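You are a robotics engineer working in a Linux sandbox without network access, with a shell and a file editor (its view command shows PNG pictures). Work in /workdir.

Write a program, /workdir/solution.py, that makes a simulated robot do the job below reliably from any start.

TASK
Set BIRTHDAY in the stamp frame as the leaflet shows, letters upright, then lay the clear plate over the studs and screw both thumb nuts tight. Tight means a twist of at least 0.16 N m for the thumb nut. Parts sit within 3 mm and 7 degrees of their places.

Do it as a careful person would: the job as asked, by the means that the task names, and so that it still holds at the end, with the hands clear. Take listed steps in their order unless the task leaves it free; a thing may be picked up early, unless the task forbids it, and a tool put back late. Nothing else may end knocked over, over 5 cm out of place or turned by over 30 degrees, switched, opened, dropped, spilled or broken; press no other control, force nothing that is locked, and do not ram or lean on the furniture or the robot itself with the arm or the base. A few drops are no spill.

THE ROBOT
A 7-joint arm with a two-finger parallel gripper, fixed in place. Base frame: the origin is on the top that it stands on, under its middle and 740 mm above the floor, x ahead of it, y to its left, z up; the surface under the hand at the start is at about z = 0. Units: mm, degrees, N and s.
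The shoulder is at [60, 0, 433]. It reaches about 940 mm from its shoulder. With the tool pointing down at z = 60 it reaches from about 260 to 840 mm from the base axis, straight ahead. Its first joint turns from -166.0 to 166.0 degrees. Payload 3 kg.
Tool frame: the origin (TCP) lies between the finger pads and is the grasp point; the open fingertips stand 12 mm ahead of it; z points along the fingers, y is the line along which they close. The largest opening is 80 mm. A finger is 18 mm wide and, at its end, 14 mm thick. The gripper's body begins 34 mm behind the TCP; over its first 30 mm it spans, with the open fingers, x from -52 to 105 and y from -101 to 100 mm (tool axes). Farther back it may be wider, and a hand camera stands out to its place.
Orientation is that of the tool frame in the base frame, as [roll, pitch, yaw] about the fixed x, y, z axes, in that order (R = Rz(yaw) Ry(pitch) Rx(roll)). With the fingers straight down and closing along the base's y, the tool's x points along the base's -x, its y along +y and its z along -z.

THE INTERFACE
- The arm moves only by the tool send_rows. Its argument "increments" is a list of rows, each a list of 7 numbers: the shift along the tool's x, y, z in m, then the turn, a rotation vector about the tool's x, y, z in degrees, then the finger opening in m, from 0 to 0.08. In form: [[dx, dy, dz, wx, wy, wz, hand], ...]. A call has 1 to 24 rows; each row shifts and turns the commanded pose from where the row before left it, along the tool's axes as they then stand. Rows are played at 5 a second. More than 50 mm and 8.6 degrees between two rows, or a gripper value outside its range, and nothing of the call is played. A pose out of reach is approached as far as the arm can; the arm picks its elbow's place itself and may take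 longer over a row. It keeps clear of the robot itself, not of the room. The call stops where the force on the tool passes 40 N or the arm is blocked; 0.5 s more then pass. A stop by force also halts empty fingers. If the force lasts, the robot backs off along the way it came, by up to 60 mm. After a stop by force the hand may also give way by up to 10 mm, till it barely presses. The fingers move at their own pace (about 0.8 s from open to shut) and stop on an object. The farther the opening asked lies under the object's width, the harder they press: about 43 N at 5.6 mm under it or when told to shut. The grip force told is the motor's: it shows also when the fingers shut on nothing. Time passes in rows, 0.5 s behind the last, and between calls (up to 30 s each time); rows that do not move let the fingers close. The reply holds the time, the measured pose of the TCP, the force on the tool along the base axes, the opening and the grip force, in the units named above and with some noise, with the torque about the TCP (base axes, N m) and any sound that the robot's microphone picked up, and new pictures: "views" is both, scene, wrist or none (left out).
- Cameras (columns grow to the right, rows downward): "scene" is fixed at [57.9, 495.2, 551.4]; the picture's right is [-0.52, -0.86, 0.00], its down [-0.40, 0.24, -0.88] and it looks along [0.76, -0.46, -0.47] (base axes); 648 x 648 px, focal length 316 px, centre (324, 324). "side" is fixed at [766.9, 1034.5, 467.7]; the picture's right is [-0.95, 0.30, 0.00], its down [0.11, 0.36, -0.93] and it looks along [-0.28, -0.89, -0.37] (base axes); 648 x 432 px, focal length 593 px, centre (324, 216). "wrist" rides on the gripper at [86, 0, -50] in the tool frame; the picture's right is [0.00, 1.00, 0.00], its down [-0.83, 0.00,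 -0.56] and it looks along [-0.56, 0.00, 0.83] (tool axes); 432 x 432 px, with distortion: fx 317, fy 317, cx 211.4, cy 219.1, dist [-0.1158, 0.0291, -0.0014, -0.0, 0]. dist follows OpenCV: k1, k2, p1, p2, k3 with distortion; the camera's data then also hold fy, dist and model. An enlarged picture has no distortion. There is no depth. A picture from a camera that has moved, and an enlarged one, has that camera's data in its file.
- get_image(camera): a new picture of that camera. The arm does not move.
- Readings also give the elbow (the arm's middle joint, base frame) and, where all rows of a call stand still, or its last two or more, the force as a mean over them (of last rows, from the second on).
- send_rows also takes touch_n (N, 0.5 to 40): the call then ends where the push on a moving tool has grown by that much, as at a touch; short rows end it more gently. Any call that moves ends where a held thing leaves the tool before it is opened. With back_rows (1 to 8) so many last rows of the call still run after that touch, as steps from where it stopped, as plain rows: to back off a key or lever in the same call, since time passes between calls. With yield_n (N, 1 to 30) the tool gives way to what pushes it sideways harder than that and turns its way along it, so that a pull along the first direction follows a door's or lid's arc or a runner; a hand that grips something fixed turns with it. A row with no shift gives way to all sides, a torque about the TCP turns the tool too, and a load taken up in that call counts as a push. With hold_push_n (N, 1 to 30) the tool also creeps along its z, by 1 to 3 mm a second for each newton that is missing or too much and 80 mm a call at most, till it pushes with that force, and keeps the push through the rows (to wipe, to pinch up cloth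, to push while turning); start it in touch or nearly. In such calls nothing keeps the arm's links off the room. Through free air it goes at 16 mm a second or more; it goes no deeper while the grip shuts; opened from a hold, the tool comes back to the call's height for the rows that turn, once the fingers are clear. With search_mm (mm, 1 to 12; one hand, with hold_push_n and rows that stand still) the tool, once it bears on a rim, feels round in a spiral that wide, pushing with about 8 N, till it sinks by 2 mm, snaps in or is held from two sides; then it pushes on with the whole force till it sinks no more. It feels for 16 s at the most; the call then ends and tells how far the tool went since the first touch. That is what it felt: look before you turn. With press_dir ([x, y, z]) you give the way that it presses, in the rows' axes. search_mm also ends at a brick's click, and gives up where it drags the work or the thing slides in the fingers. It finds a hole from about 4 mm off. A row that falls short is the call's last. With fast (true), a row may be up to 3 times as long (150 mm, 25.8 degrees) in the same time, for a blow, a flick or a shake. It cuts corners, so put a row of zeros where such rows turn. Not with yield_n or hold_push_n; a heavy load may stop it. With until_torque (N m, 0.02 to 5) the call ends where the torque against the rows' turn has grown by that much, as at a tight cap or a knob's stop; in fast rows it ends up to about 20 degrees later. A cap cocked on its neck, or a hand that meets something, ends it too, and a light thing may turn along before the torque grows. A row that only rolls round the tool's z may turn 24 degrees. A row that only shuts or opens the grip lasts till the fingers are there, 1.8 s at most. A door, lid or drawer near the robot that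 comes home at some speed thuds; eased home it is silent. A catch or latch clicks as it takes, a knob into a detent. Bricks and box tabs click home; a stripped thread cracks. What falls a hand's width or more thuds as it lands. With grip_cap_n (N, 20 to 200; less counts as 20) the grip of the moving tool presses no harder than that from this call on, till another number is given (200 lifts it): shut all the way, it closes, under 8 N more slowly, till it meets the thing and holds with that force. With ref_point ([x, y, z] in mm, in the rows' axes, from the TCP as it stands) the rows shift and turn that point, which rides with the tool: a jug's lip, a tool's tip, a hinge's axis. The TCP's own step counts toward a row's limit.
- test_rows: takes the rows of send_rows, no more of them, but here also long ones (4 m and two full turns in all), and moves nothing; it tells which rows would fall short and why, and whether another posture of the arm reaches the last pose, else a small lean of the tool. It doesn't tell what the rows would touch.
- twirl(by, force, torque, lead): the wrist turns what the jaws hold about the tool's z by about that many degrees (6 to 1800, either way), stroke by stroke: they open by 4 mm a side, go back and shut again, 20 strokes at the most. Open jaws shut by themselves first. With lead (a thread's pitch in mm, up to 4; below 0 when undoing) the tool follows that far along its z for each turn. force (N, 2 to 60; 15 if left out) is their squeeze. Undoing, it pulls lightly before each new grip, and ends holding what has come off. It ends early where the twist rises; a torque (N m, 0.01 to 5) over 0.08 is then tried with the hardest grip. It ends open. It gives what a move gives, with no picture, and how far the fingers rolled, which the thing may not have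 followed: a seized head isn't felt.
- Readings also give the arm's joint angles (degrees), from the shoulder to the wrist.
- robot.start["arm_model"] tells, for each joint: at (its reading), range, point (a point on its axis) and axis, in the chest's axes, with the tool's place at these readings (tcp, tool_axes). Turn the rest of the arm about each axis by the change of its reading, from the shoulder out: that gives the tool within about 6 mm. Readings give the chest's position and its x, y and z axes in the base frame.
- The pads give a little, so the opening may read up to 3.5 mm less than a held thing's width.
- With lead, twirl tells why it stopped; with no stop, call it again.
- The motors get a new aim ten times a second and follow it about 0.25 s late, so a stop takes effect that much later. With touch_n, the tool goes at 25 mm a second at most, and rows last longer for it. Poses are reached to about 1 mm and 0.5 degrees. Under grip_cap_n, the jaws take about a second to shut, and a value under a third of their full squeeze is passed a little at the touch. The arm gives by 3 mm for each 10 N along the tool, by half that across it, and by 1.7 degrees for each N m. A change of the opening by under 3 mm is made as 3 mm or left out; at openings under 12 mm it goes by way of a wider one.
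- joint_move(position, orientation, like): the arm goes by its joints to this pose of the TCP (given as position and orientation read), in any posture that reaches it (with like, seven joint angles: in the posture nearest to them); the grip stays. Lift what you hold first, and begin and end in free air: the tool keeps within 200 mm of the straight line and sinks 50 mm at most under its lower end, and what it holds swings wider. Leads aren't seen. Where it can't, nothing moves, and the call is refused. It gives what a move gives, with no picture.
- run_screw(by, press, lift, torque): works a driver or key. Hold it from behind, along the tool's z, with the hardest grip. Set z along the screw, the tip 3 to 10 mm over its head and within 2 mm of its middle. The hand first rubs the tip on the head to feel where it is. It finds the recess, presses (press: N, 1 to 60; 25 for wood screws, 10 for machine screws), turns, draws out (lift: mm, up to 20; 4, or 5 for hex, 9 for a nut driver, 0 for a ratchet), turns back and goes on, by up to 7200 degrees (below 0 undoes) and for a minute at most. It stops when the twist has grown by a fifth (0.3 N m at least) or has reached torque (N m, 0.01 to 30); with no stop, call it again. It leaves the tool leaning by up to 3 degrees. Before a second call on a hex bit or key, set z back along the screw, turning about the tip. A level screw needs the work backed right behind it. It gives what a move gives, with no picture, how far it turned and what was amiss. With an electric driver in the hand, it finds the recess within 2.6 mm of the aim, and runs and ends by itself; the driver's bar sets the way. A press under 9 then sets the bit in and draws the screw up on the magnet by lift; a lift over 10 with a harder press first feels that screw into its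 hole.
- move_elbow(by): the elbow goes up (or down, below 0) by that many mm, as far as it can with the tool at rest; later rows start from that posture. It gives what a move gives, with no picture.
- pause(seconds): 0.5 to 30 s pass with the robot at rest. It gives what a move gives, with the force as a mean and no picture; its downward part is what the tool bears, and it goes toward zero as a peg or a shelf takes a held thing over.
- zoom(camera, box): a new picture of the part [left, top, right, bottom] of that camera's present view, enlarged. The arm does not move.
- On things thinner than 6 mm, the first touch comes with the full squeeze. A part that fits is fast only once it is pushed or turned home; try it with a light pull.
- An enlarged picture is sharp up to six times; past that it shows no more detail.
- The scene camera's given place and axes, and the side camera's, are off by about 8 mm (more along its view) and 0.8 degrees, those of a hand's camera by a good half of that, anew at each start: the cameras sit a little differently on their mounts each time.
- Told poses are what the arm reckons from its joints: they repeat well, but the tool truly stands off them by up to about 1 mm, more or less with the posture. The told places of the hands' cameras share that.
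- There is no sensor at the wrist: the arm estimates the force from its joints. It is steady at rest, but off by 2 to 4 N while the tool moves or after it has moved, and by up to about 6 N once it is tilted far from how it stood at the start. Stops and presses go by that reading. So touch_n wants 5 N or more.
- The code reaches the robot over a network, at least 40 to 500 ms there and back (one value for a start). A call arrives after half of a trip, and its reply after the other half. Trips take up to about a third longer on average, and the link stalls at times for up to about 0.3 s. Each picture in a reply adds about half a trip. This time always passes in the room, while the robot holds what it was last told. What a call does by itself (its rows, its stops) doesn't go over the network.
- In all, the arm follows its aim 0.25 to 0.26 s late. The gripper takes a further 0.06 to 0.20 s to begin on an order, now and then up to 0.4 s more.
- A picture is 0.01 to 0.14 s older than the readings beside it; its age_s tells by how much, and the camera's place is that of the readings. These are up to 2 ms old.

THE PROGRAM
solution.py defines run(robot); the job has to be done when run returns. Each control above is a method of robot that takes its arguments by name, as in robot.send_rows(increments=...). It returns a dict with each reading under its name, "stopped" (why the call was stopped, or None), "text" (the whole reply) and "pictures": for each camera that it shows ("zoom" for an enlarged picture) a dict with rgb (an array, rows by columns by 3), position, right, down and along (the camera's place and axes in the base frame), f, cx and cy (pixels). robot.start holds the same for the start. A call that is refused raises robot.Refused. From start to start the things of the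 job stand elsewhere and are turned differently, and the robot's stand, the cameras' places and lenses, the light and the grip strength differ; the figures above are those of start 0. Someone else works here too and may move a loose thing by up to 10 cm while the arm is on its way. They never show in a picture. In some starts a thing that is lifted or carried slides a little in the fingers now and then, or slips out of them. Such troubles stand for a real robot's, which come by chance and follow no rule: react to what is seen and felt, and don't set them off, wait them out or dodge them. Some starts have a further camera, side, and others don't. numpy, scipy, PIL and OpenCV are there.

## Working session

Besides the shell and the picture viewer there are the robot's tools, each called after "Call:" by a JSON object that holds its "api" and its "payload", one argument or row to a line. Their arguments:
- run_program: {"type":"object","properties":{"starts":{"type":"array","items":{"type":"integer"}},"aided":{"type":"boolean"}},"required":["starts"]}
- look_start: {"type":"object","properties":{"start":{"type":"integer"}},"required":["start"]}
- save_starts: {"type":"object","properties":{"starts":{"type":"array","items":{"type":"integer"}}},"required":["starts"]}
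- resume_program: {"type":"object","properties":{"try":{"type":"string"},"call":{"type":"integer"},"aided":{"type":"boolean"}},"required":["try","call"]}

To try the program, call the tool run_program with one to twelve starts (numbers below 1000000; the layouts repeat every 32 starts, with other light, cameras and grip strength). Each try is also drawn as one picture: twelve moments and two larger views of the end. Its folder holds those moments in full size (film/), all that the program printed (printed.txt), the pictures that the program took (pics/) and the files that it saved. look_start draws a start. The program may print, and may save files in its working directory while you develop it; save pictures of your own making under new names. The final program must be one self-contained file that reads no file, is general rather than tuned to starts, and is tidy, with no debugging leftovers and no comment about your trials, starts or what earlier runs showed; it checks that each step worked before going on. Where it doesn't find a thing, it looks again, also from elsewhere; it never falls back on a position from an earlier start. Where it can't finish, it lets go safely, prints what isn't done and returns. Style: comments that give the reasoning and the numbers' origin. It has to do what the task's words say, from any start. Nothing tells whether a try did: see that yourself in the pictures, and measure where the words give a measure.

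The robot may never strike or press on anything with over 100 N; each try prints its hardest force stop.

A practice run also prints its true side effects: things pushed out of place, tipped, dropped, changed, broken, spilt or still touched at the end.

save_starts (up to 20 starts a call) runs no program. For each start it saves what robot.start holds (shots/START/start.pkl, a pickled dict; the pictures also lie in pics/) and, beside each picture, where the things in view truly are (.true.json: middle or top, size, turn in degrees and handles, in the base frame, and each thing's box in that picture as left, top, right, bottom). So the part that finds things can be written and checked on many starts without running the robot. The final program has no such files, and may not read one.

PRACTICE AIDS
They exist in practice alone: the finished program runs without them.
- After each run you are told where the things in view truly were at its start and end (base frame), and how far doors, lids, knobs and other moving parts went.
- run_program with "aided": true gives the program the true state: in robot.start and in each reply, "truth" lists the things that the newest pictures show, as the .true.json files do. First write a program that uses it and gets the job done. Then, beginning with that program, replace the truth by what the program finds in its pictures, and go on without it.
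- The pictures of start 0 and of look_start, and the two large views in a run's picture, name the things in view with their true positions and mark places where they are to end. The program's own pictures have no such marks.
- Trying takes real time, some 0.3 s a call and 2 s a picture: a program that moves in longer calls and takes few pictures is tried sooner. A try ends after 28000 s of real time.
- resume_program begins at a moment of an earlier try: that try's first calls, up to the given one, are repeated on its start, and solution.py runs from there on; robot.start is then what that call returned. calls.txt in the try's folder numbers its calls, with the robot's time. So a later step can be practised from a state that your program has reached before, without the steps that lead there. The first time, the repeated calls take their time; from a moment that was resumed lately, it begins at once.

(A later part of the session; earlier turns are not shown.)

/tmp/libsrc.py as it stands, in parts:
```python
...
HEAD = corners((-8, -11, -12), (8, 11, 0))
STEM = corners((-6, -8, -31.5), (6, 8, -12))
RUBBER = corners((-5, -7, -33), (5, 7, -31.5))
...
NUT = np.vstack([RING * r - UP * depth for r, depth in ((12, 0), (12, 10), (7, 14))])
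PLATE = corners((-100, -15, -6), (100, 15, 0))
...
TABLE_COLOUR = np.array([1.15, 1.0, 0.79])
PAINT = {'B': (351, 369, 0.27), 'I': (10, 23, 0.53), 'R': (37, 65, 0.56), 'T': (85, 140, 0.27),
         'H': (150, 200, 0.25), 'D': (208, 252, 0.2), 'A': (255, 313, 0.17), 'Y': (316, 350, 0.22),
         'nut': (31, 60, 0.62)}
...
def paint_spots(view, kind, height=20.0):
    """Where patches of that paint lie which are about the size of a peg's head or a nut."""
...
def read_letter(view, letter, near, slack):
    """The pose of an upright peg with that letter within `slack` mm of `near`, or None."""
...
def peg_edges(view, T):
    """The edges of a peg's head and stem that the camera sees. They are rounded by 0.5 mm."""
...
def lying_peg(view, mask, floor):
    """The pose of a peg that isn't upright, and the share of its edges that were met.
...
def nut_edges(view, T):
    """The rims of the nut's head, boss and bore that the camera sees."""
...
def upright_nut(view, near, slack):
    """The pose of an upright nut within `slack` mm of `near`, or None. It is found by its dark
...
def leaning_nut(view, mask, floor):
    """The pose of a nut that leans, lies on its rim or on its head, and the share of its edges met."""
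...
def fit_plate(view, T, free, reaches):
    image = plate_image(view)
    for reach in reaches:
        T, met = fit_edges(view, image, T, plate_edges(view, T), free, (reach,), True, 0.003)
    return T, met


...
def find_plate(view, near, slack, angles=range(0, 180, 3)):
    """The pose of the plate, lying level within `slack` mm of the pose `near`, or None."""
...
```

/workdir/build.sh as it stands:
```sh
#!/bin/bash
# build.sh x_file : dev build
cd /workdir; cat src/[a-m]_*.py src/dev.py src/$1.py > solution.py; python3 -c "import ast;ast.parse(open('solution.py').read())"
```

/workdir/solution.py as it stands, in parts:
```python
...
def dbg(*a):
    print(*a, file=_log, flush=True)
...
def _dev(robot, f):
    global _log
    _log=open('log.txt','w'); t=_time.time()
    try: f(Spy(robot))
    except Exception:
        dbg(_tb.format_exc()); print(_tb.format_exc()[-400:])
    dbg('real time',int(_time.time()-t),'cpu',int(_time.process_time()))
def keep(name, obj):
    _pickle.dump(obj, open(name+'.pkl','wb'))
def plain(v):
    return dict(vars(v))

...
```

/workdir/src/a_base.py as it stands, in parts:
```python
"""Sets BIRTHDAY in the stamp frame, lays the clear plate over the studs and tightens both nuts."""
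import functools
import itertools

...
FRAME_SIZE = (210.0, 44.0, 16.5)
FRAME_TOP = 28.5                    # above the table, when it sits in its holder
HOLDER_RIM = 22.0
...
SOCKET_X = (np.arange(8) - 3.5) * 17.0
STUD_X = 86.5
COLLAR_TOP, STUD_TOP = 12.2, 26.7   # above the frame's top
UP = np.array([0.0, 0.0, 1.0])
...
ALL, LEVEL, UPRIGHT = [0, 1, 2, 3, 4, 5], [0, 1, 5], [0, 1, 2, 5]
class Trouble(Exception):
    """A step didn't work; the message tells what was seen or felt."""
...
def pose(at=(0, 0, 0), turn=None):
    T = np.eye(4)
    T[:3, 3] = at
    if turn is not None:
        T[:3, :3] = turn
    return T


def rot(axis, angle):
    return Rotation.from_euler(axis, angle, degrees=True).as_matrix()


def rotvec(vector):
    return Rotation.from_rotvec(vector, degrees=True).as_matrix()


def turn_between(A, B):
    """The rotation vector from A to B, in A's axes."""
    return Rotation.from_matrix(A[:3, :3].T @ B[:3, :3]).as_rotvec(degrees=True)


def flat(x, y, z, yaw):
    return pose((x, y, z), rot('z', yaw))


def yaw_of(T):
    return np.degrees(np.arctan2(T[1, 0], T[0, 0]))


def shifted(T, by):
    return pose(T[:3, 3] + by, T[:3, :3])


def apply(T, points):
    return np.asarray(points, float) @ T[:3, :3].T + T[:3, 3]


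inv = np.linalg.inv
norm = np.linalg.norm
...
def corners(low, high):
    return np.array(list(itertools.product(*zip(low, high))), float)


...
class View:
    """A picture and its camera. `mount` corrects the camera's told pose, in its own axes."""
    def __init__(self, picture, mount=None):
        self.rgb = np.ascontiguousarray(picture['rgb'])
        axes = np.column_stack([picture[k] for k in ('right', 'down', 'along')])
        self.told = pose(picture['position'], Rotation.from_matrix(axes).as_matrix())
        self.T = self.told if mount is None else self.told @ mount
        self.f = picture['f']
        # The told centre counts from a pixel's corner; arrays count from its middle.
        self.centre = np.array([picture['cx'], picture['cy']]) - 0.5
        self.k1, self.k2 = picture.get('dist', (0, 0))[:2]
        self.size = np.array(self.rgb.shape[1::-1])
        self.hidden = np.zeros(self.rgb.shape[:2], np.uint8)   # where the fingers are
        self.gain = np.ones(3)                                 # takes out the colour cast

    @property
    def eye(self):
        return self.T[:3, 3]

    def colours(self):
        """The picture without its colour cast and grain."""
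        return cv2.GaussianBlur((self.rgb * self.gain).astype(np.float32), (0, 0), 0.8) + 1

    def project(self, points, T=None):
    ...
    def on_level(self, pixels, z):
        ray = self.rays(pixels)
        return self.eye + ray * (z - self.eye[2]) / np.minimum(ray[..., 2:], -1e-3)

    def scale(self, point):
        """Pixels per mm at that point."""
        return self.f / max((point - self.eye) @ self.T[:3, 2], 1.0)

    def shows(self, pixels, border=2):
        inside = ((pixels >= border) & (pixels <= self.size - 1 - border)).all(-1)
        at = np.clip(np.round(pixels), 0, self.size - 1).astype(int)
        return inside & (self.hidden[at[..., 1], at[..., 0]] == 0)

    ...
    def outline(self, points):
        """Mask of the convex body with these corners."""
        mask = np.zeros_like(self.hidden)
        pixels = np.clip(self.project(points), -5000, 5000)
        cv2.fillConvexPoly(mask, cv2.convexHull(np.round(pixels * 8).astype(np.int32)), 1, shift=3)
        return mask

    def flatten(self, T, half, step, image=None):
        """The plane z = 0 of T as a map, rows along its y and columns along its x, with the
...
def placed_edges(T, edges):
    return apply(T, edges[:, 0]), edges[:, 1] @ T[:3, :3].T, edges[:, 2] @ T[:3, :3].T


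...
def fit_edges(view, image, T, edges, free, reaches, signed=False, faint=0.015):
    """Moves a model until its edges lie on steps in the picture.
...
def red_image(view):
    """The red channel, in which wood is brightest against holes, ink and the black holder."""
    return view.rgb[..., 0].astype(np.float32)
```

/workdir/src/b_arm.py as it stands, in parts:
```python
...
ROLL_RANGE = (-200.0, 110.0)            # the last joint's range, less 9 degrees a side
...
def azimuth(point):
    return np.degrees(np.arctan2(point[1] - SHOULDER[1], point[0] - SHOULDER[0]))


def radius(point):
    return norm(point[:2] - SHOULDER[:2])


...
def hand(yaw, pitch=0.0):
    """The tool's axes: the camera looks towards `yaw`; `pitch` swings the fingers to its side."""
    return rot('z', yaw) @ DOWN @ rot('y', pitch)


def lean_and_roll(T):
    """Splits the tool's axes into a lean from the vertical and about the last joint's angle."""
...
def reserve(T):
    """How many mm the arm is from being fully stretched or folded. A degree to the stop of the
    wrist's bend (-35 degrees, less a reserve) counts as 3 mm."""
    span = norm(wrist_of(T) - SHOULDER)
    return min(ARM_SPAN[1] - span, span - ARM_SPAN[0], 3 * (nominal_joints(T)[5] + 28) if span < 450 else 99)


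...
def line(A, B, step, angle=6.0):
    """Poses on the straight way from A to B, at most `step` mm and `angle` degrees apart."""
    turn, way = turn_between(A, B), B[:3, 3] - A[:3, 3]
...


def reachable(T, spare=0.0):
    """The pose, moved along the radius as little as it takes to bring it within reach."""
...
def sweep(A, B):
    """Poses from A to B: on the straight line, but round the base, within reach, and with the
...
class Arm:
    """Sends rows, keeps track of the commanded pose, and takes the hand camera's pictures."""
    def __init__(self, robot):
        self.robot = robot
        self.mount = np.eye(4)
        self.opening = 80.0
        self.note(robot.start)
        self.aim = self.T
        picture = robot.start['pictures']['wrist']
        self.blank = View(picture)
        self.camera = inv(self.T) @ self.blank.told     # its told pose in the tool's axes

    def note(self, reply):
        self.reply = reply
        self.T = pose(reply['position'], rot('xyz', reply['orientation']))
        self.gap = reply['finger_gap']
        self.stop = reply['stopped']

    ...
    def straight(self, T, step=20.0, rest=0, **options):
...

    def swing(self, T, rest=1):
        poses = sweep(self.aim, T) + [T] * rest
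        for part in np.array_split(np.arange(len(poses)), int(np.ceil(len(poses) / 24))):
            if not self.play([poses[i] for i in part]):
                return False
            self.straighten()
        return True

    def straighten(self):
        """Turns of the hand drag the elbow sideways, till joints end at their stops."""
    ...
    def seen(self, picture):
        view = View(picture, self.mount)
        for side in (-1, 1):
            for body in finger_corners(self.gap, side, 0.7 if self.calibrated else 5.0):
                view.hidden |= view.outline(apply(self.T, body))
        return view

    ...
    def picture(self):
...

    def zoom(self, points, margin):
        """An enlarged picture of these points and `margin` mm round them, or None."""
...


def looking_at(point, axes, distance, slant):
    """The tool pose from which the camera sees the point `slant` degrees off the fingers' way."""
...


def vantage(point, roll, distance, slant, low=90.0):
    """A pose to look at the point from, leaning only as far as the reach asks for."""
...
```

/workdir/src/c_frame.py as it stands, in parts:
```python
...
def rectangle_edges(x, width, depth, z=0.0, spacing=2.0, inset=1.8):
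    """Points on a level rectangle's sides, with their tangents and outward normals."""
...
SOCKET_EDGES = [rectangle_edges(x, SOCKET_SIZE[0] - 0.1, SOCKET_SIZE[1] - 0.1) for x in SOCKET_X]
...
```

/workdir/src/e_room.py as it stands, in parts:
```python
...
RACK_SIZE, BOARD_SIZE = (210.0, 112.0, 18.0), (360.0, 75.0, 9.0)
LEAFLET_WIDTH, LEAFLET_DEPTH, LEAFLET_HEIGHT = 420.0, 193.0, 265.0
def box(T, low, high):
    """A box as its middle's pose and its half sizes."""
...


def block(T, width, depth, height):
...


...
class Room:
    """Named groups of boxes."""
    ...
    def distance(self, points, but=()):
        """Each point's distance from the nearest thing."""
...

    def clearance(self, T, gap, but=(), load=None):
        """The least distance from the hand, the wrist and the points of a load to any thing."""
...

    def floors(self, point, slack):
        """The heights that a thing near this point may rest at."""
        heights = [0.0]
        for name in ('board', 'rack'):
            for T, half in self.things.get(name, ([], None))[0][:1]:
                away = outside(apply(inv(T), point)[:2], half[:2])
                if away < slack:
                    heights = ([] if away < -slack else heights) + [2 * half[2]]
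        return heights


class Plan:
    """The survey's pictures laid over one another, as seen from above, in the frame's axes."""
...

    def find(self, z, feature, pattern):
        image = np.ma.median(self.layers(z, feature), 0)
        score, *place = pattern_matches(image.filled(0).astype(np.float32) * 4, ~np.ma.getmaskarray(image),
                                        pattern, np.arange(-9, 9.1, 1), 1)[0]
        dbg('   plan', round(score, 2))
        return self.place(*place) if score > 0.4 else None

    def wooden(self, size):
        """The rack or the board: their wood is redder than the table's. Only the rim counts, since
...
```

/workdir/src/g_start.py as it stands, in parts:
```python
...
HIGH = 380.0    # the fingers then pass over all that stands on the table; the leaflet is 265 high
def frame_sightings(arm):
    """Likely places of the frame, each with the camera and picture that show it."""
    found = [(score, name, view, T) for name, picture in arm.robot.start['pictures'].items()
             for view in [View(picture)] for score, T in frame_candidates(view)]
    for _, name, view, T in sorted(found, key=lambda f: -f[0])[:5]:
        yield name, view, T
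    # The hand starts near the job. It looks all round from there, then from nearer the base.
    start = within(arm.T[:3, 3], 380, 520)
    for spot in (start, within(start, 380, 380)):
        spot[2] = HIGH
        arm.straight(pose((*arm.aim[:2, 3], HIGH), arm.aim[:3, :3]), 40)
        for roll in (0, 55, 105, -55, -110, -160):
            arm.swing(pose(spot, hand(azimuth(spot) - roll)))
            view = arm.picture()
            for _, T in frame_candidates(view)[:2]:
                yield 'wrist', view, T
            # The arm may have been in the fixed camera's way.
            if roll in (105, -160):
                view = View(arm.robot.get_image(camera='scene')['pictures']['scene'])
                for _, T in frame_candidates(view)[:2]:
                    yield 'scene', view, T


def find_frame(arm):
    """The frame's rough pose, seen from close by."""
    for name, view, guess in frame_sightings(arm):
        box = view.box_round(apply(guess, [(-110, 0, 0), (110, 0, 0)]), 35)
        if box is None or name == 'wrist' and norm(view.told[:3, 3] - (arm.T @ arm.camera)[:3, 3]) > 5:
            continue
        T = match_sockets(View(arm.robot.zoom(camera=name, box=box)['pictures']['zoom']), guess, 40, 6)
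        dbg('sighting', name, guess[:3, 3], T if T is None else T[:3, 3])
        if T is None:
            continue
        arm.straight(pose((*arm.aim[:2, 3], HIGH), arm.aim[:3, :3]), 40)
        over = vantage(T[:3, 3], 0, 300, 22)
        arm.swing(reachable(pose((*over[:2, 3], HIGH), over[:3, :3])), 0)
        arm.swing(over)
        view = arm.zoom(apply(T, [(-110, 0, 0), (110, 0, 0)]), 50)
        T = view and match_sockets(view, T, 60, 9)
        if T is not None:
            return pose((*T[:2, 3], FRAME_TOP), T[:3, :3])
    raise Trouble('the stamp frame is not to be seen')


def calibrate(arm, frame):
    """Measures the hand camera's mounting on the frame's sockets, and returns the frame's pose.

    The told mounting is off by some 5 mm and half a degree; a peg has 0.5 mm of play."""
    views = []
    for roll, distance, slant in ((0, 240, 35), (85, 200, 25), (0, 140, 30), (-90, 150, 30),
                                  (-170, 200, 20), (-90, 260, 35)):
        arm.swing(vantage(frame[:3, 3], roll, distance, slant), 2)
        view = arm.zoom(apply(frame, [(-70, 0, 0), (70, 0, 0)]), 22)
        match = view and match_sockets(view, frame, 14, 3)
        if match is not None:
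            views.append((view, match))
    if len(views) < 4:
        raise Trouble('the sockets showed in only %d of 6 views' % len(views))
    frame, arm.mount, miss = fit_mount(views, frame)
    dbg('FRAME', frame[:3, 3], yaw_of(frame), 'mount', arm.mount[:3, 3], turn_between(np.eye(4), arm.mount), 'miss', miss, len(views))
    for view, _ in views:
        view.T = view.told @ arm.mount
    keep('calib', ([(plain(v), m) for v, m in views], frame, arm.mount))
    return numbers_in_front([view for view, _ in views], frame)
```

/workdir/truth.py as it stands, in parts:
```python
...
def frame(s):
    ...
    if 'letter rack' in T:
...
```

View /workdir/pics/a.jpg

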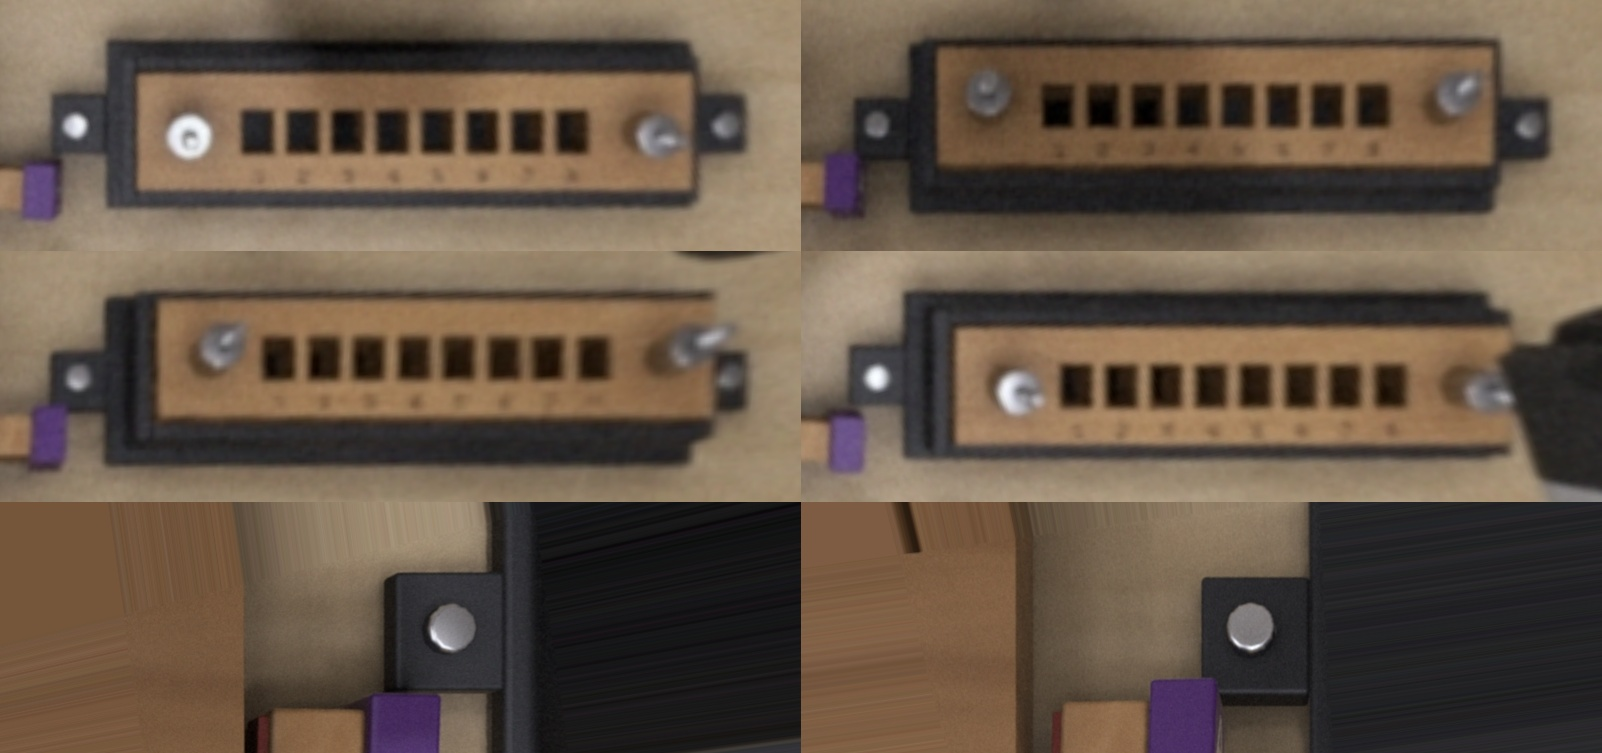

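```bash
cd /workdir && python3 - <<'E'
import re
p='src/a_base.py'; s=open(p).read()
s=s.replace("import functools\n","import collections\nimport functools\n")
s=s.replace('''def rot(axis, angle):
    return Rotation.from_euler(axis, angle, degrees=True).as_matrix()


def rotvec(vector):
    return Rotation.from_rotvec(vector, degrees=True).as_matrix()
''','''def rotvec(vector):
    return cv2.Rodrigues(np.radians(np.array(vector, float)))[0]


def rot(axis, angle):
    return rotvec(np.eye(3)['xyz'.index(axis)] * angle)
''')
s=s.replace('''def apply(T, points):''','''def at_height(T, z):
    return pose((*T[:2, 3], z), T[:3, :3])


def tilt_of(T):
    """The angle between a pose's z and the vertical, up or down."""
    return np.degrees(np.arccos(min(abs(T[2, 2]), 1.0)))


def apply(T, points):''')
open(p,'w').write(s)
p='src/b_arm.py'; s=open(p).read()
s=s.replace("rot('xyz', reply['orientation']))","Rotation.from_euler('xyz', reply['orientation'], degrees=True).as_matrix())")
s=s.replace('''        self.opening = 80.0
''','''        self.gain = np.ones(3)
        self.opening = 80.0
''')
s=s.replace('''    def swing(self, T, rest=1):
        poses = sweep(self.aim, T) + [T] * rest
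        for part in np.array_split(np.arange(len(poses)), int(np.ceil(len(poses) / 24))):
            if not self.play([poses[i] for i in part]):
                return False
            self.straighten()
        return True
''','''    def follow(self, poses, opening=None):
        """A long way through free air."""
        for part in np.array_split(np.arange(len(poses)), int(np.ceil(len(poses) / 24))):
            if not self.play([poses[i] for i in part], opening):
                return False
            self.straighten()
        return True

    def swing(self, T, rest=1):
        return self.follow(sweep(self.aim, T) + [T] * rest)

    def rise(self, by, **options):
        return self.straight(shifted(self.aim, by * UP), 15, **options)

    def trim(self, T, tolerance=0.2):
        """Goes to the pose and takes out the millimetre or so that the joints' friction leaves."""
        if not self.straight(T, 10, 1):
            return False
        for _ in range(3):
            miss = T[:3, 3] - self.T[:3, 3]
            if norm(miss) < tolerance and norm(turn_between(T, self.T)) < 2 * tolerance or norm(miss) > 4:
                break
            aim = pose(self.aim[:3, 3] + 0.8 * miss, self.aim[:3, :3] @ rotvec(0.8 * turn_between(self.T, T)))
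            if not self.play([aim, aim]):
                return False
        return True

    def feel_down(self, depth, touch=7.0, slow=()):
        """Goes down till the hand or its load touches. Between the two depths `slow` it creeps,
        since a stop takes effect 0.25 s late. Returns how far it went."""
        start, done, poses = self.T[2, 3], 0.0, []
        while done < depth:
            done = min(depth, done + (1.2 if slow and slow[0] - 3 < done < slow[1] else 4.0))
            poses.append(shifted(self.aim, -done * UP))
        self.play(poses, touch_n=touch)
        return start - self.T[2, 3]
''')
s=s.replace('''        view = View(picture, self.mount)
        for side''','''        view = View(picture, self.mount)
        view.gain = self.gain
        for side''')
open(p,'w').write(s)

p='src/c_frame.py'; s=open(p).read()
s+='''

def refit_frame(view, T, filled, free):
    """Fits the frame to its empty sockets and to those sides of its top that stand out against
    the holder. Returns its pose and the share of the edges that were met."""
    for k in filled:
        view.hidden |= view.outline(apply(T, HEAD * 1.1 + (SOCKET_X[k], 0, 13)))
    for x in (-STUD_X, STUD_X):
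        view.hidden |= view.outline(apply(T, corners((x - 9, -9, 0), (x + 9, 9, STUD_TOP + 1))))
    sides = rectangle_edges(0, FRAME_SIZE[0] - 0.1, FRAME_SIZE[1] - 0.1, spacing=3.0)
    sides = sides[((apply(inv(T), view.eye) - sides[:, 0]) * sides[:, 2]).sum(1) < 0]
    sides[:, 2] *= -1
    edges = np.vstack([sides] + [SOCKET_EDGES[k] for k in range(8) if k not in filled])
    edges = edges[view.shows(view.project(apply(T, edges[:, 0])), 4)]
    return fit_edges(view, red_image(view), T, edges, free, (2.5, 1.2, 0.6), True, 0.01) if len(edges) > 20 else (T, 0)
'''
open(p,'w').write(s)

p='src/e_room.py'; s=open(p).read()
s=s.replace('''    def floors(self, point, slack):''','''    def route(self, A, B, gap, load=None):
        """Poses from A to B: up, across at the least height that clears everything, and down."""
        routes = []
        # At 105 mm a peg that hangs from the fingers passes 15 mm over the studs.
        for height in (105, 135, 180, 250, 330, 400):
            a, b = (reachable(at_height(T, max(T[2, 3], height))) for T in (A, B))
            across = sweep(a, b)
            poses = [T for P, Q in zip([a] + across, across) for T in line(P, Q, 25, 10)]
            clear = min(self.clearance(T, gap, load=load) for T in poses)
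            up, down = (line(P, Q, 30) if norm(P - Q) > 1 else [] for P, Q in ((A, a), (b, B)))
            routes.append((clear, up + across + down))
            if clear > min(12, self.clearance(a, gap, load=load) - 1, self.clearance(b, gap, load=load) - 1):
                return routes[-1][1]
        clear, poses = max(routes, key=lambda r: r[0])
        if clear < 0:
            raise Trouble('there is no clear way for the hand')
        return poses

    def floors(self, point, slack):''')
open(p,'w').write(s)

p='src/g_start.py'; s=open(p).read()
s=s.replace("pose((*arm.aim[:2, 3], HIGH), arm.aim[:3, :3])","at_height(arm.aim, HIGH)").replace("pose((*over[:2, 3], HIGH), over[:3, :3])","at_height(over, HIGH)").replace("pose((*T[:2, 3], FRAME_TOP), T[:3, :3])","at_height(T, FRAME_TOP)")
s=s.replace("    keep('calib', ([(plain(v), m) for v, m in views], frame, arm.mount))\n","")
open(p,'w').write(s)
E
cat > src/f_kinds.py <<'E'


# ---------------------------------------------------------------- the parts and their grasps
Grasp = collections.namedtuple('Grasp', 'cost tool width')  # `tool` is in the part's axes


def grasp(cost, width, centre, yaw, pitch, depth, aside=0.0):
    """The grasp that has the point `centre` between the pads, `depth` mm ahead of the TCP."""
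    axes = hand(yaw, pitch)
    return Grasp(cost, pose(np.array(centre) - axes @ (aside, 0, depth), axes), width)


def on_floor(view, T, height, slack):
    """A picture tells a thing's direction better than its distance. So a thing that is seen at
    about this height is slid along its ray onto it; otherwise the answer is None."""
    if T is None or abs(T[2, 3] - height) > slack:
        return None
    return pose(view.on_level(view.project(T[:3, 3]), height), T[:3, :3])


class Part:
    """A loose thing. T is its pose as last seen, or None; `held` its pose in the tool's axes."""
    turns = (0,)                # the turns about its axis that leave it the same
    lying = ()                  # the ways it can lie, as its axes
    squeeze = 25.0

    def __init__(self, name, paint=None):
        self.name, self.paint = name, paint
        self.T = self.held = self.last = None

    @property
    def points(self):
        return np.vstack(self.bodies)

    def boxes(self):
        return [box(self.T, body.min(0), body.max(0)) for body in self.bodies]

    def standing(self, axes, at):
        """The pose with these axes in which it rests on the table round that point."""
        points = self.points @ axes.T
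        return pose((*(at[:2] - points.mean(0)[:2]), -points[:, 2].min()), axes)

    def spot(self, view, point):
        """The patch of its paint that is nearest to the point, or None."""
        spots = [(norm(view.project(p) - view.project(point)) / view.scale(point), mask)
                 for p, mask in paint_spots(view, self.paint, point[2])]
        away, mask = min(spots, key=lambda s: s[0], default=(99, None))
        return mask if away < 28 else None

    def fit_held(self, view, tool, held):
        """Its pose in the fingers, and the share of its edges met. The pads leave it free to
        slide and to pivot between them."""
        T = tool @ held
        edges = np.stack(placed_edges(held, self.edges(view, T)), 1)
        fitted, met = fit_edges(view, view.colours(), tool, edges, [0, 1, 2, 4], (1.5, 0.8, 0.5), faint=0.004)
        return inv(tool) @ fitted @ held, met


class Peg(Part):
    bodies = (HEAD, STEM, RUBBER)
    lying = (rot('y', 84), rot('y', -84), rot('x', 81), rot('x', -81))
    reach = 36.0                # how much is enlarged round it
    # The fingers are 18 mm wide and the sockets 17 apart, so a grasp off the head's middle clears
    # the neighbour. Only a peg that has fallen over is taken by its stem.
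    grasps = [grasp(cost + extra, width, (0, 0, -6), yaw, pitch, depth, aside)
              for yaw, width, cost in ((0, 22, 0), (180, 22, 0), (90, 16, 0.3), (270, 16, 0.3))
              for pitch in range(-110, 111, 10)
              for depth, aside, extra in ((8, 0, 0), (8, 2.5, 0.1), (8, -2.5, 0.1), (11, 0, 0.7),
                                          (11, 3, 0.9), (11, -3, 0.9), (14, 0, 2.0))] \
        + [grasp(1.0 + extra, width, (0, 0, -24), yaw, pitch, depth)
           for yaw, width in ((0, 16), (180, 16), (90, 12), (270, 12))
           for pitch in range(80, 281, 10) for depth, extra in ((8, 0), (11, 0.7), (14, 2.0))]

    def __init__(self, letter):
        super().__init__('peg ' + letter, letter)

    def upright(self, view, point, floor):
        near = view.on_level(view.project(point), floor + 33)
        return on_floor(view, read_letter(view, self.paint, near, 16), floor + 33, 5)

    def fallen(self, view, mask, floor):
        T, met = lying_peg(view, mask, floor)
        return T, met - 0.45

    def edges(self, view, T):
        return peg_edges(view, T)


class Nut(Part):
    bodies = (corners((-11, -11, -10), (11, 11, 0)), corners((-6, -6, -14), (6, 6, -10)))
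    turns = range(0, 360, 15)
    lying = (rot('y', 90), rot('x', 90))
    reach = 30.0
    grasps = [grasp(extra, 23, (0, 0, -5), 0, pitch, depth) for pitch in range(-180, 180, 5)
              for depth, extra in ((6, 0), (9, 0.5), (12, 1.5))]

    @property
    def points(self):
        return NUT

    def boxes(self):
        return [box(self.T @ flat(0, 0, 0, yaw), (-11.3, -5, -12), (11.3, 5, 0)) for yaw in range(0, 180, 45)]

    def upright(self, view, point, floor):
        near = view.on_level(view.project(point), floor + 14)
        return on_floor(view, upright_nut(view, near, 14), floor + 14, 4.5)

    def fallen(self, view, mask, floor):
        T, met = leaning_nut(view, mask, floor)
        return T, 2 * (met - 0.8)

    def edges(self, view, T):
        return nut_edges(view, T)


class Plate(Part):
    bodies = (PLATE,)
    turns = (0, 180)
    reach = 120.0
    squeeze = 30.0
    # Gripped 35 mm off its middle, one of its holes lies in the camera's view.
    grasps = [grasp(abs(x + 35) / 40 + extra, 30, (x, 0, -3), 0, pitch, depth) for x in range(-75, 76, 10)
              for pitch in range(-25, 41, 5) for depth, extra in ((6, 0), (8, 0.3), (10, 0.8))]

    def fit_held(self, view, tool, held):
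        T, met = fit_plate(view, tool @ held, ALL, (3.0, 1.5, 0.8))
        return inv(tool) @ T, met
E
cat > src/h_bench.py <<'E'


# ---------------------------------------------------------------- keeping track of the parts
WORD = 'BIRTHDAY'
# Six wide views cover the work area round the frame; these are their middles in its axes.
OVERLOOK = ((80, -140), (-140, -140), (-360, -140), (-360, 100), (-140, 100), (80, 100))


class Bench:
    """What is known of the table and the things on it."""

    def __init__(self, arm, frame):
        self.arm, self.room = arm, Room()
        self.home = frame       # the frame's pose in the holder, the numbers at -y
        self.pegs = [Peg(letter) for letter in WORD]
        self.nuts = [Nut('first nut', 'nut'), Nut('second nut', 'nut')]
        self.plate = Plate('plate')
        self.parts = self.pegs + self.nuts + [self.plate]
        self.leads = []         # (paint, point) of patches that may be parts
        self.load = None        # the part in the fingers

    def put(self, part, T):
        """Notes where a part is; None where that isn't known."""
        part.T = T
        if T is not None:
            part.last = apply(T, part.points.mean(0))
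        self.room.put(part.name, [] if T is None else part.boxes())

    def travel(self, T, opening=None):
        arm = self.arm
        load = self.load and apply(self.load.held, self.load.points)
        gap = arm.gap if self.load else max(arm.gap, opening or 0)
        if not arm.follow(self.room.route(arm.aim, T, gap, load) + [T], opening):
            raise Trouble('the arm was stopped: ' + arm.stop)
        if norm(arm.T[:3, 3] - T[:3, 3]) > 4 or norm(turn_between(arm.T, T)) > 3:
            arm.note(arm.robot.move_elbow(by=80))
            dbg('   fell short', arm.T[:3, 3] - T[:3, 3], turn_between(arm.T, T))

    def overlook(self, roll=0.0, shift=0.0):
        """Wide pictures of the whole work area, from above the leaflet's height."""
        arm, views = self.arm, []
        arm.straight(reachable(at_height(arm.aim, max(arm.aim[2, 3], 330))), 40)
        for x, y in OVERLOOK:
            point = apply(self.home, (x + shift, y - abs(shift), -FRAME_TOP))
            T = reachable(looking_at(point, hand(azimuth(point) - roll, 15), 400, 28), 25)
            # The wall stands some 380 mm behind the frame.
            T = reachable(shifted(T, -self.home[:3, 1] * max(apply(inv(self.home), T[:3, 3])[1] - 200, 0)))
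            if arm.swing(T):
                views.append(arm.picture())
        if len(views) < 3:
            raise Trouble('the arm was stopped on its look round')
        return views

    def survey(self):
        views = self.overlook()
        # The table in front of the frame is mostly bare, so its colour tells the camera's cast.
        patches = [view.flatten(self.home @ pose((-80, -140, -FRAME_TOP)), (200, 70), 4) for view in views]
        table = np.vstack([image[shown] for image, shown in patches]) + 1.0
        table = table[table.max(1) < 250]
        self.arm.gain[:] = TABLE_COLOUR / np.median(table / table[:, 1:2], 0)
        self.furnish(Plan(views, self.home))
        self.note_leads(views)
        for part in self.parts:
            self.follow_leads(part, 0)

    def furnish(self, plan):
        """Fills the room with what stands round the frame."""
        room, floor = self.room, at_height(self.home, 0)
        room.put('holder', [block(floor, 236, 68, 13), block(floor, 223, 57, HOLDER_RIM),
                            block(floor, 279, 24, 8), block(floor, 267, 10, 11)])
        room.put('frame', frame_boxes(self.home))
        rack, board, leaflet = plan.wooden(RACK_SIZE), plan.wooden(BOARD_SIZE), plan.leaflet()
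        if rack is not None:
            # The two spare pegs stand in it.
            room.put('rack', [block(rack, *RACK_SIZE)])
            room.put('spares', [block(rack @ pose((*at, 0)), 22, 28, 39) for at in ((0, 33), (-40, -33))])
        if board is not None:
            # The plate comes on two rails.
            room.put('board', [block(board, *BOARD_SIZE)] + [block(board @ pose((x, 0, 0)), 16, 60, 18) for x in (-115, 5)])
            self.plate.last = apply(board, (-55, 0, 21))
        if leaflet is None:
            raise Trouble('the leaflet is not to be seen, so the hand cannot keep clear of it')
        # Another kit's leaflet leans beside it, and the wall is right behind their tops.
        lean = leaflet @ pose(turn=rot('x', -np.degrees(np.arctan2(LEAFLET_DEPTH, LEAFLET_HEIGHT))))
        length = np.hypot(LEAFLET_DEPTH, LEAFLET_HEIGHT)
        room.put('leaflets', [box(lean, (-LEAFLET_WIDTH / 2 - 10, -3, 0), (LEAFLET_WIDTH / 2 + 10, 200, length)),
                              box(lean, (LEAFLET_WIDTH / 2 + 40, -20, 0), (900, 200, length))])
        room.put('wall', [box(leaflet, (-2000, LEAFLET_DEPTH, 0), (2000, 900, 2000))], edges=False)
        # Whatever isn't bare table beyond the frame's right end belongs to the other kit.
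        bare, seen = plan.bare()
        rows, columns = np.nonzero(cv2.morphologyEx((seen & ~bare).astype(np.uint8), cv2.MORPH_OPEN, np.ones((17, 17))))
        points = plan.points(columns, rows)
        local = apply(inv(floor), points)
        other = (local[:, 0] > 185) & (local[:, 1] > -120) & (room.distance(points, set(room.things) - {'stand'}) > 70)
        if other.any():
            room.put('other kit', [box(floor, (*local[other, :2].min(0) - 5, 0), (700, 300, 62))])
        rows, columns = np.nonzero(cv2.erode(cv2.medianBlur(bare.astype(np.uint8), 21), np.ones((31, 31)), borderValue=0)[::8, ::8])
        self.bare = plan.points(8 * columns, 8 * rows)

    def foreign(self, point):
        """Whether a patch of paint there belongs to a leaflet, the other kit or a spare peg."""
        names = set(self.room.things)
        return (self.room.distance(point, names - {'leaflets', 'wall', 'stand'})[0] < 0
                or 'other kit' in names and self.room.distance(point, names - {'other kit'})[0] < 0
                or 'spares' in names and self.room.distance(point, names - {'spares'})[0] < 2)

    def note_leads(self, views):
        """Gathers the patches of paint in wide pictures; those that more of them show come first."""
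        groups = []
        for view, paint in itertools.product(views, PAINT):
            for point, _ in paint_spots(view, paint):
                if self.foreign(point) or radius(point) > 950:
                    continue
                same = [points for kind, points in groups if kind == paint and norm(points[0] - point) < 25]
                same[0].append(point) if same else groups.append((paint, [point]))
        self.leads = [(paint, np.median(points, 0)) for paint, points in sorted(groups, key=lambda g: -len(g[1]))]
        dbg('leads', [(k, len(p), apply(inv(self.home), p[0])[:2].astype(int).tolist()) for k, p in groups])

    def taken(self, point, slack):
        """Whether a known peg or nut is at that point."""
        return any(part.T is not None and norm((part.last - point)[:2]) < slack for part in self.pegs + self.nuts)

    def viewpoint(self, point, distance, attempt):
        """A clear pose over the point; each attempt looks from another side."""
        rolls = np.roll((0, -90, 90, -170), -attempt)
        for roll in rolls:
            T = vantage(point, roll, distance, 27, 135)
            if self.room.clearance(T, self.arm.gap) > 20:
                return T
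        return vantage(point, 0, 400, 27)

    def recognise(self, part, point):
        """The part's pose from an enlarged picture round the point, or None."""
        view = self.arm.zoom(point, part.reach)
        if view is None:
            return None
        floors = self.room.floors(point, 16)
        if part is self.plate:
            # It lies on its rails, or else on whatever is under it.
            for top in [24.0] + [floor + 6 for floor in floors]:
                T = find_plate(view, pose(view.on_level(view.project(point), top)), 45)
                T = on_floor(view, T, top, 4.5)
                if T is not None:
                    return T
            return None
        for floor in floors:
            T = part.upright(view, point, floor)
            if T is not None:
                return T
        # Brass and yellow paint are alike, so the better fit decides what lies there.
        rival = {'R': self.nuts[0], 'nut': self.pegs[2]}.get(part.paint)
        mask = part.spot(view, point)
        if mask is None or rival and any(rival.upright(view, point, floor) is not None for floor in floors):
            return None
        fits = [(kind, *kind.fallen(view, mask, floor)) for kind in (part, rival) if kind for floor in floors]
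        kind, T, score = max(fits, key=lambda fit: fit[2])
        dbg('   fallen', part.name, [(k.name, round(s, 2), round(tilt_of(T))) for k, T, s in fits])
        keep('fallen%d' % self.arm.robot.n, (part.name, plain(view), point, floors, T))
        return T if kind is part and score > 0 else None

    def scan(self, point, attempt=0, distance=240):
        """Looks down on the point and notes the missing parts round it."""
        self.travel(self.viewpoint(point, distance, attempt))
        view = self.arm.picture()
        for part in self.pegs + self.nuts:
            spots = [p for p, _ in paint_spots(view, part.paint)] if part.T is None and part is not self.load else []
            # Glare can bleach a part's top, so the point itself is tried, too.
            spots += [p for paint, p in self.leads if part.T is None and paint == part.paint and norm(p - point) < 5
                      and all(norm(p - q) > 20 for q in spots)]
            for spot in sorted(spots, key=lambda p: norm(p - point)):
                if norm(spot - point) > 0.6 * distance or self.foreign(spot) or self.taken(spot, 16) \
                        or not view.shows(view.project(spot), 25):
                    continue
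                T = self.recognise(part, spot)
                if T is not None and not self.taken(apply(T, part.points.mean(0)), 12):
                    self.put(part, T)
                    dbg('found', part.name, T[:3, 3], round(yaw_of(T)), round(tilt_of(T)))
                    break

    def follow_leads(self, part, attempt):
        """Looks where the part was last and where its paint showed."""
        if part.T is not None:
            return
        if part is self.plate:
            return self.look_for_plate(attempt)
        if part.last is not None:
            self.scan(part.last, attempt, 300)
        for paint, point in self.leads:
            if part.T is None and paint == part.paint and not self.taken(point, 20):
                self.scan(point, attempt)

    def look_for_plate(self, attempt):
        plate = self.plate
        points = [] if plate.last is None else [plate.last]
        if attempt:
            points += [apply(self.home, (x, y, -20)) for x, y in OVERLOOK]
        for point in points:
            self.travel(self.viewpoint(point, 300, attempt))
            view = self.arm.picture()
            for T in (find_plate(view, pose((*point[:2], top)), 130) for top in (24, 6)):
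                T = None if T is None else self.recognise(plate, T[:3, 3])
                if T is not None:
                    dbg('found plate', T[:3, 3], yaw_of(T))
                    return self.put(plate, T)

    def find(self, part):
        for attempt in range(4):
            if attempt and part.T is None and part is not self.plate:
                self.note_leads(self.overlook((0, 0, -70, 60)[attempt], (0, 0, 70, -70)[attempt]))
            self.follow_leads(part, attempt)
        if part.T is None:
            raise Trouble('the %s is not to be seen' % part.name)

    def free_spot(self, part, size):
        """A place on the bare table, well within reach, with room for the hand round it."""
        but = ('table', part.name)
        room = np.minimum(self.room.distance(self.bare + 10 * UP, but), size + 90)
        cost = -3 * room + np.array([2 * max(abs(radius(p) - 520) - 60, 0) + 0.2 * norm(p - part.last) for p in self.bare])
        if not len(cost) or room[cost.argmin()] < size + 25:
            raise Trouble('there is no free place on the table')
        return self.bare[cost.argmin()]


def frame_boxes(T):
    half = np.array(FRAME_SIZE[:2]) / 2
    return [box(T, (*-half, -FRAME_SIZE[2]), (*half, 0))] \
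        + [block(T @ pose((x, 0, 0)), size, size, top) for x in (-STUD_X, STUD_X) for size, top in ((15, COLLAR_TOP), (6, STUD_TOP))]
E
python3 - <<'E'
p='/workdir/src/e_room.py'; s=open(p).read()
s=s.replace('''    def find(self, z, feature, pattern):''','''    def points(self, columns, rows):
        return apply(self.origin, np.column_stack([columns * self.STEP - self.HALF[0], rows * self.STEP - self.HALF[1], 0 * rows]))

    def find(self, z, feature, pattern):''')
open(p,'w').write(s)
E
cat > src/i_plan.py <<'E'


# ---------------------------------------------------------------- choosing grasps
HOVER = 55.0    # from this high over its grasp the camera has a part in the middle of its view

# A place is a part's pose with a cost. A stance is the hand's pose and opening for one place.
Place = collections.namedtuple('Place', 'cost T')
Stance = collections.namedtuple('Stance', 'cost place tool opening')
Move = collections.namedtuple('Move', 'cost grasp start end')


class Planner:
    """Finds the cheapest grasp for taking a part from one place to another. A cost of 1 stands
    for a lean of 40 degrees, or for 3 mm of clearance where 5 are wanted."""

    def __init__(self, room, part, but=()):
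        self.room, self.part, self.but = room, part, (part.name, *but)
        self.known = {}

    def strain(self, tool):
        """The cost of a pose for the arm, or None where it can't be had."""
        # Leaning by more than 53 degrees, the hand's body would be on the table.
        if tool[2, 2] > -0.6:
            return None
        spare = min(reserve(tool), reserve(shifted(tool, HOVER * UP)))
        roll = lean_and_roll(tool)[1]
        margin = min(roll - ROLL_RANGE[0], ROLL_RANGE[1] - roll)
        if spare < 0 or margin < 0:
            return None
        return tilt_of(tool) / 40 + max(15 - spare, 0) / 20 + max(20 - margin, 0) / 40

    def crowding(self, tool, width):
        """The cost of what stands round the hand and the opening that goes with it, or None."""
        best = None
        for play, cost in ((6, 0.0), (3, 0.6)):
            opening = width + 2 * play
            # The fingertips may come close to what is under them, but want room at their sides.
            clear = self.room.clearance(shifted(tool, 3 * UP), opening, self.but)
            if clear < 0.5 or min(self.room.clearance(tool, gap, self.but) for gap in (opening, width)) < 0.7:
                continue
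            cost += max(5 - clear, 0) / 2
            if best is None or cost < best[0]:
                best = cost, opening
            if cost < 0.6:
                break
        return best

    def options(self, places):
        """For each grasp, its stances at these places by the arm's cost alone, cheapest first."""
        key = id(places)
        if key not in self.known:
            table = {}
            for (k, grip), place in itertools.product(enumerate(self.part.grasps), places):
                tool = place.T @ grip.tool
                strain = self.strain(tool)
                if strain is not None:
                    table.setdefault(k, []).append((place.cost + strain, place, tool))
            self.known[key] = places, {k: sorted(rows, key=lambda r: r[0]) for k, rows in table.items()}, {}
        return self.known[key][1:]

    def stance(self, k, places):
        table, stances = self.options(places)
        if k not in stances:
            best = None
            for cost, place, tool in table[k]:
                if best and cost >= best.cost:
                    break
                crowding = self.crowding(tool, self.part.grasps[k].width)
                if crowding and (best is None or cost + crowding[0] < best.cost):
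                    best = Stance(cost + crowding[0], place, tool, crowding[1])
            stances[k] = best
        return stances[k]

    def cheapest(self, sources, targets):
        starts, ends = self.options(sources)[0], self.options(targets)[0]
        grasps = self.part.grasps
        best = None
        for least, k in sorted((grasps[k].cost + starts[k][0][0] + ends[k][0][0], k) for k in starts if k in ends):
            if best and least >= best.cost:
                break
            start = self.stance(k, sources)
            end = start and self.stance(k, targets)
            if end and (best is None or grasps[k].cost + start.cost + end.cost < best.cost):
                best = Move(grasps[k].cost + start.cost + end.cost, grasps[k], start, end)
        return best

    def alike(self, T, cost=0.0):
        return [Place(cost, T @ flat(0, 0, 0, turn)) for turn in self.part.turns]

    def plan(self, goals, spot):
        """The next move, and whether it ends at a goal. If no one grasp suits both ends, the part
        is first stood on the table at `spot()`, or, failing that, laid there."""
        part = self.part
        here = self.alike(part.T)
        direct = self.cheapest(here, goals)
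        if direct and direct.cost < 4.5:
            return direct, True
        at = spot()
        yaws = range(0, 360 // len(part.turns), 30)
        upright = [self.alike(part.standing(rot('z', azimuth(at) + yaw), at)) for yaw in yaws]
        best = self.by_way_of(here, upright, goals)
        # A second grasp takes time and is one more chance for a slip.
        if direct and (best is None or direct.cost < best[0] + 1):
            return direct, True
        if best is None:
            lying = [[Place(0, part.standing(rot('z', azimuth(at) + yaw) @ axes, at))]
                     for axes in part.lying for yaw in range(0, 360, 90)]
            best = self.by_way_of(here, lying, sum(upright[::2], []))
        if best is None:
            raise Trouble('the %s cannot be gripped where it is' % part.name)
        return best[1], False

    def by_way_of(self, here, stages, goals):
        ways = []
        for stage in stages:
            first = self.cheapest(here, stage)
            second = first and self.cheapest(stage, goals)
            if second:
                ways.append((first.cost + second.cost, first))
        return min(ways, key=lambda way: way[0], default=None)
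E
cat > src/x_s2.py <<'E'

def job(robot):
    arm=Arm(robot)
    b=Bench(arm,calibrate(arm,find_frame(arm)))
    b.survey()
    for p in b.parts:
        if p.T is None: b.find(p)
    keep('bench',(b.home,{p.name:p.T for p in b.parts},b.room.things,b.bare,arm.mount,arm.gain))
    print('done',robot.n,arm.reply['clock'])
def run(robot): _dev(robot,job)
E
./build.sh x_s2 && python3 -c "
import solution"
```

```text
(no output)
```

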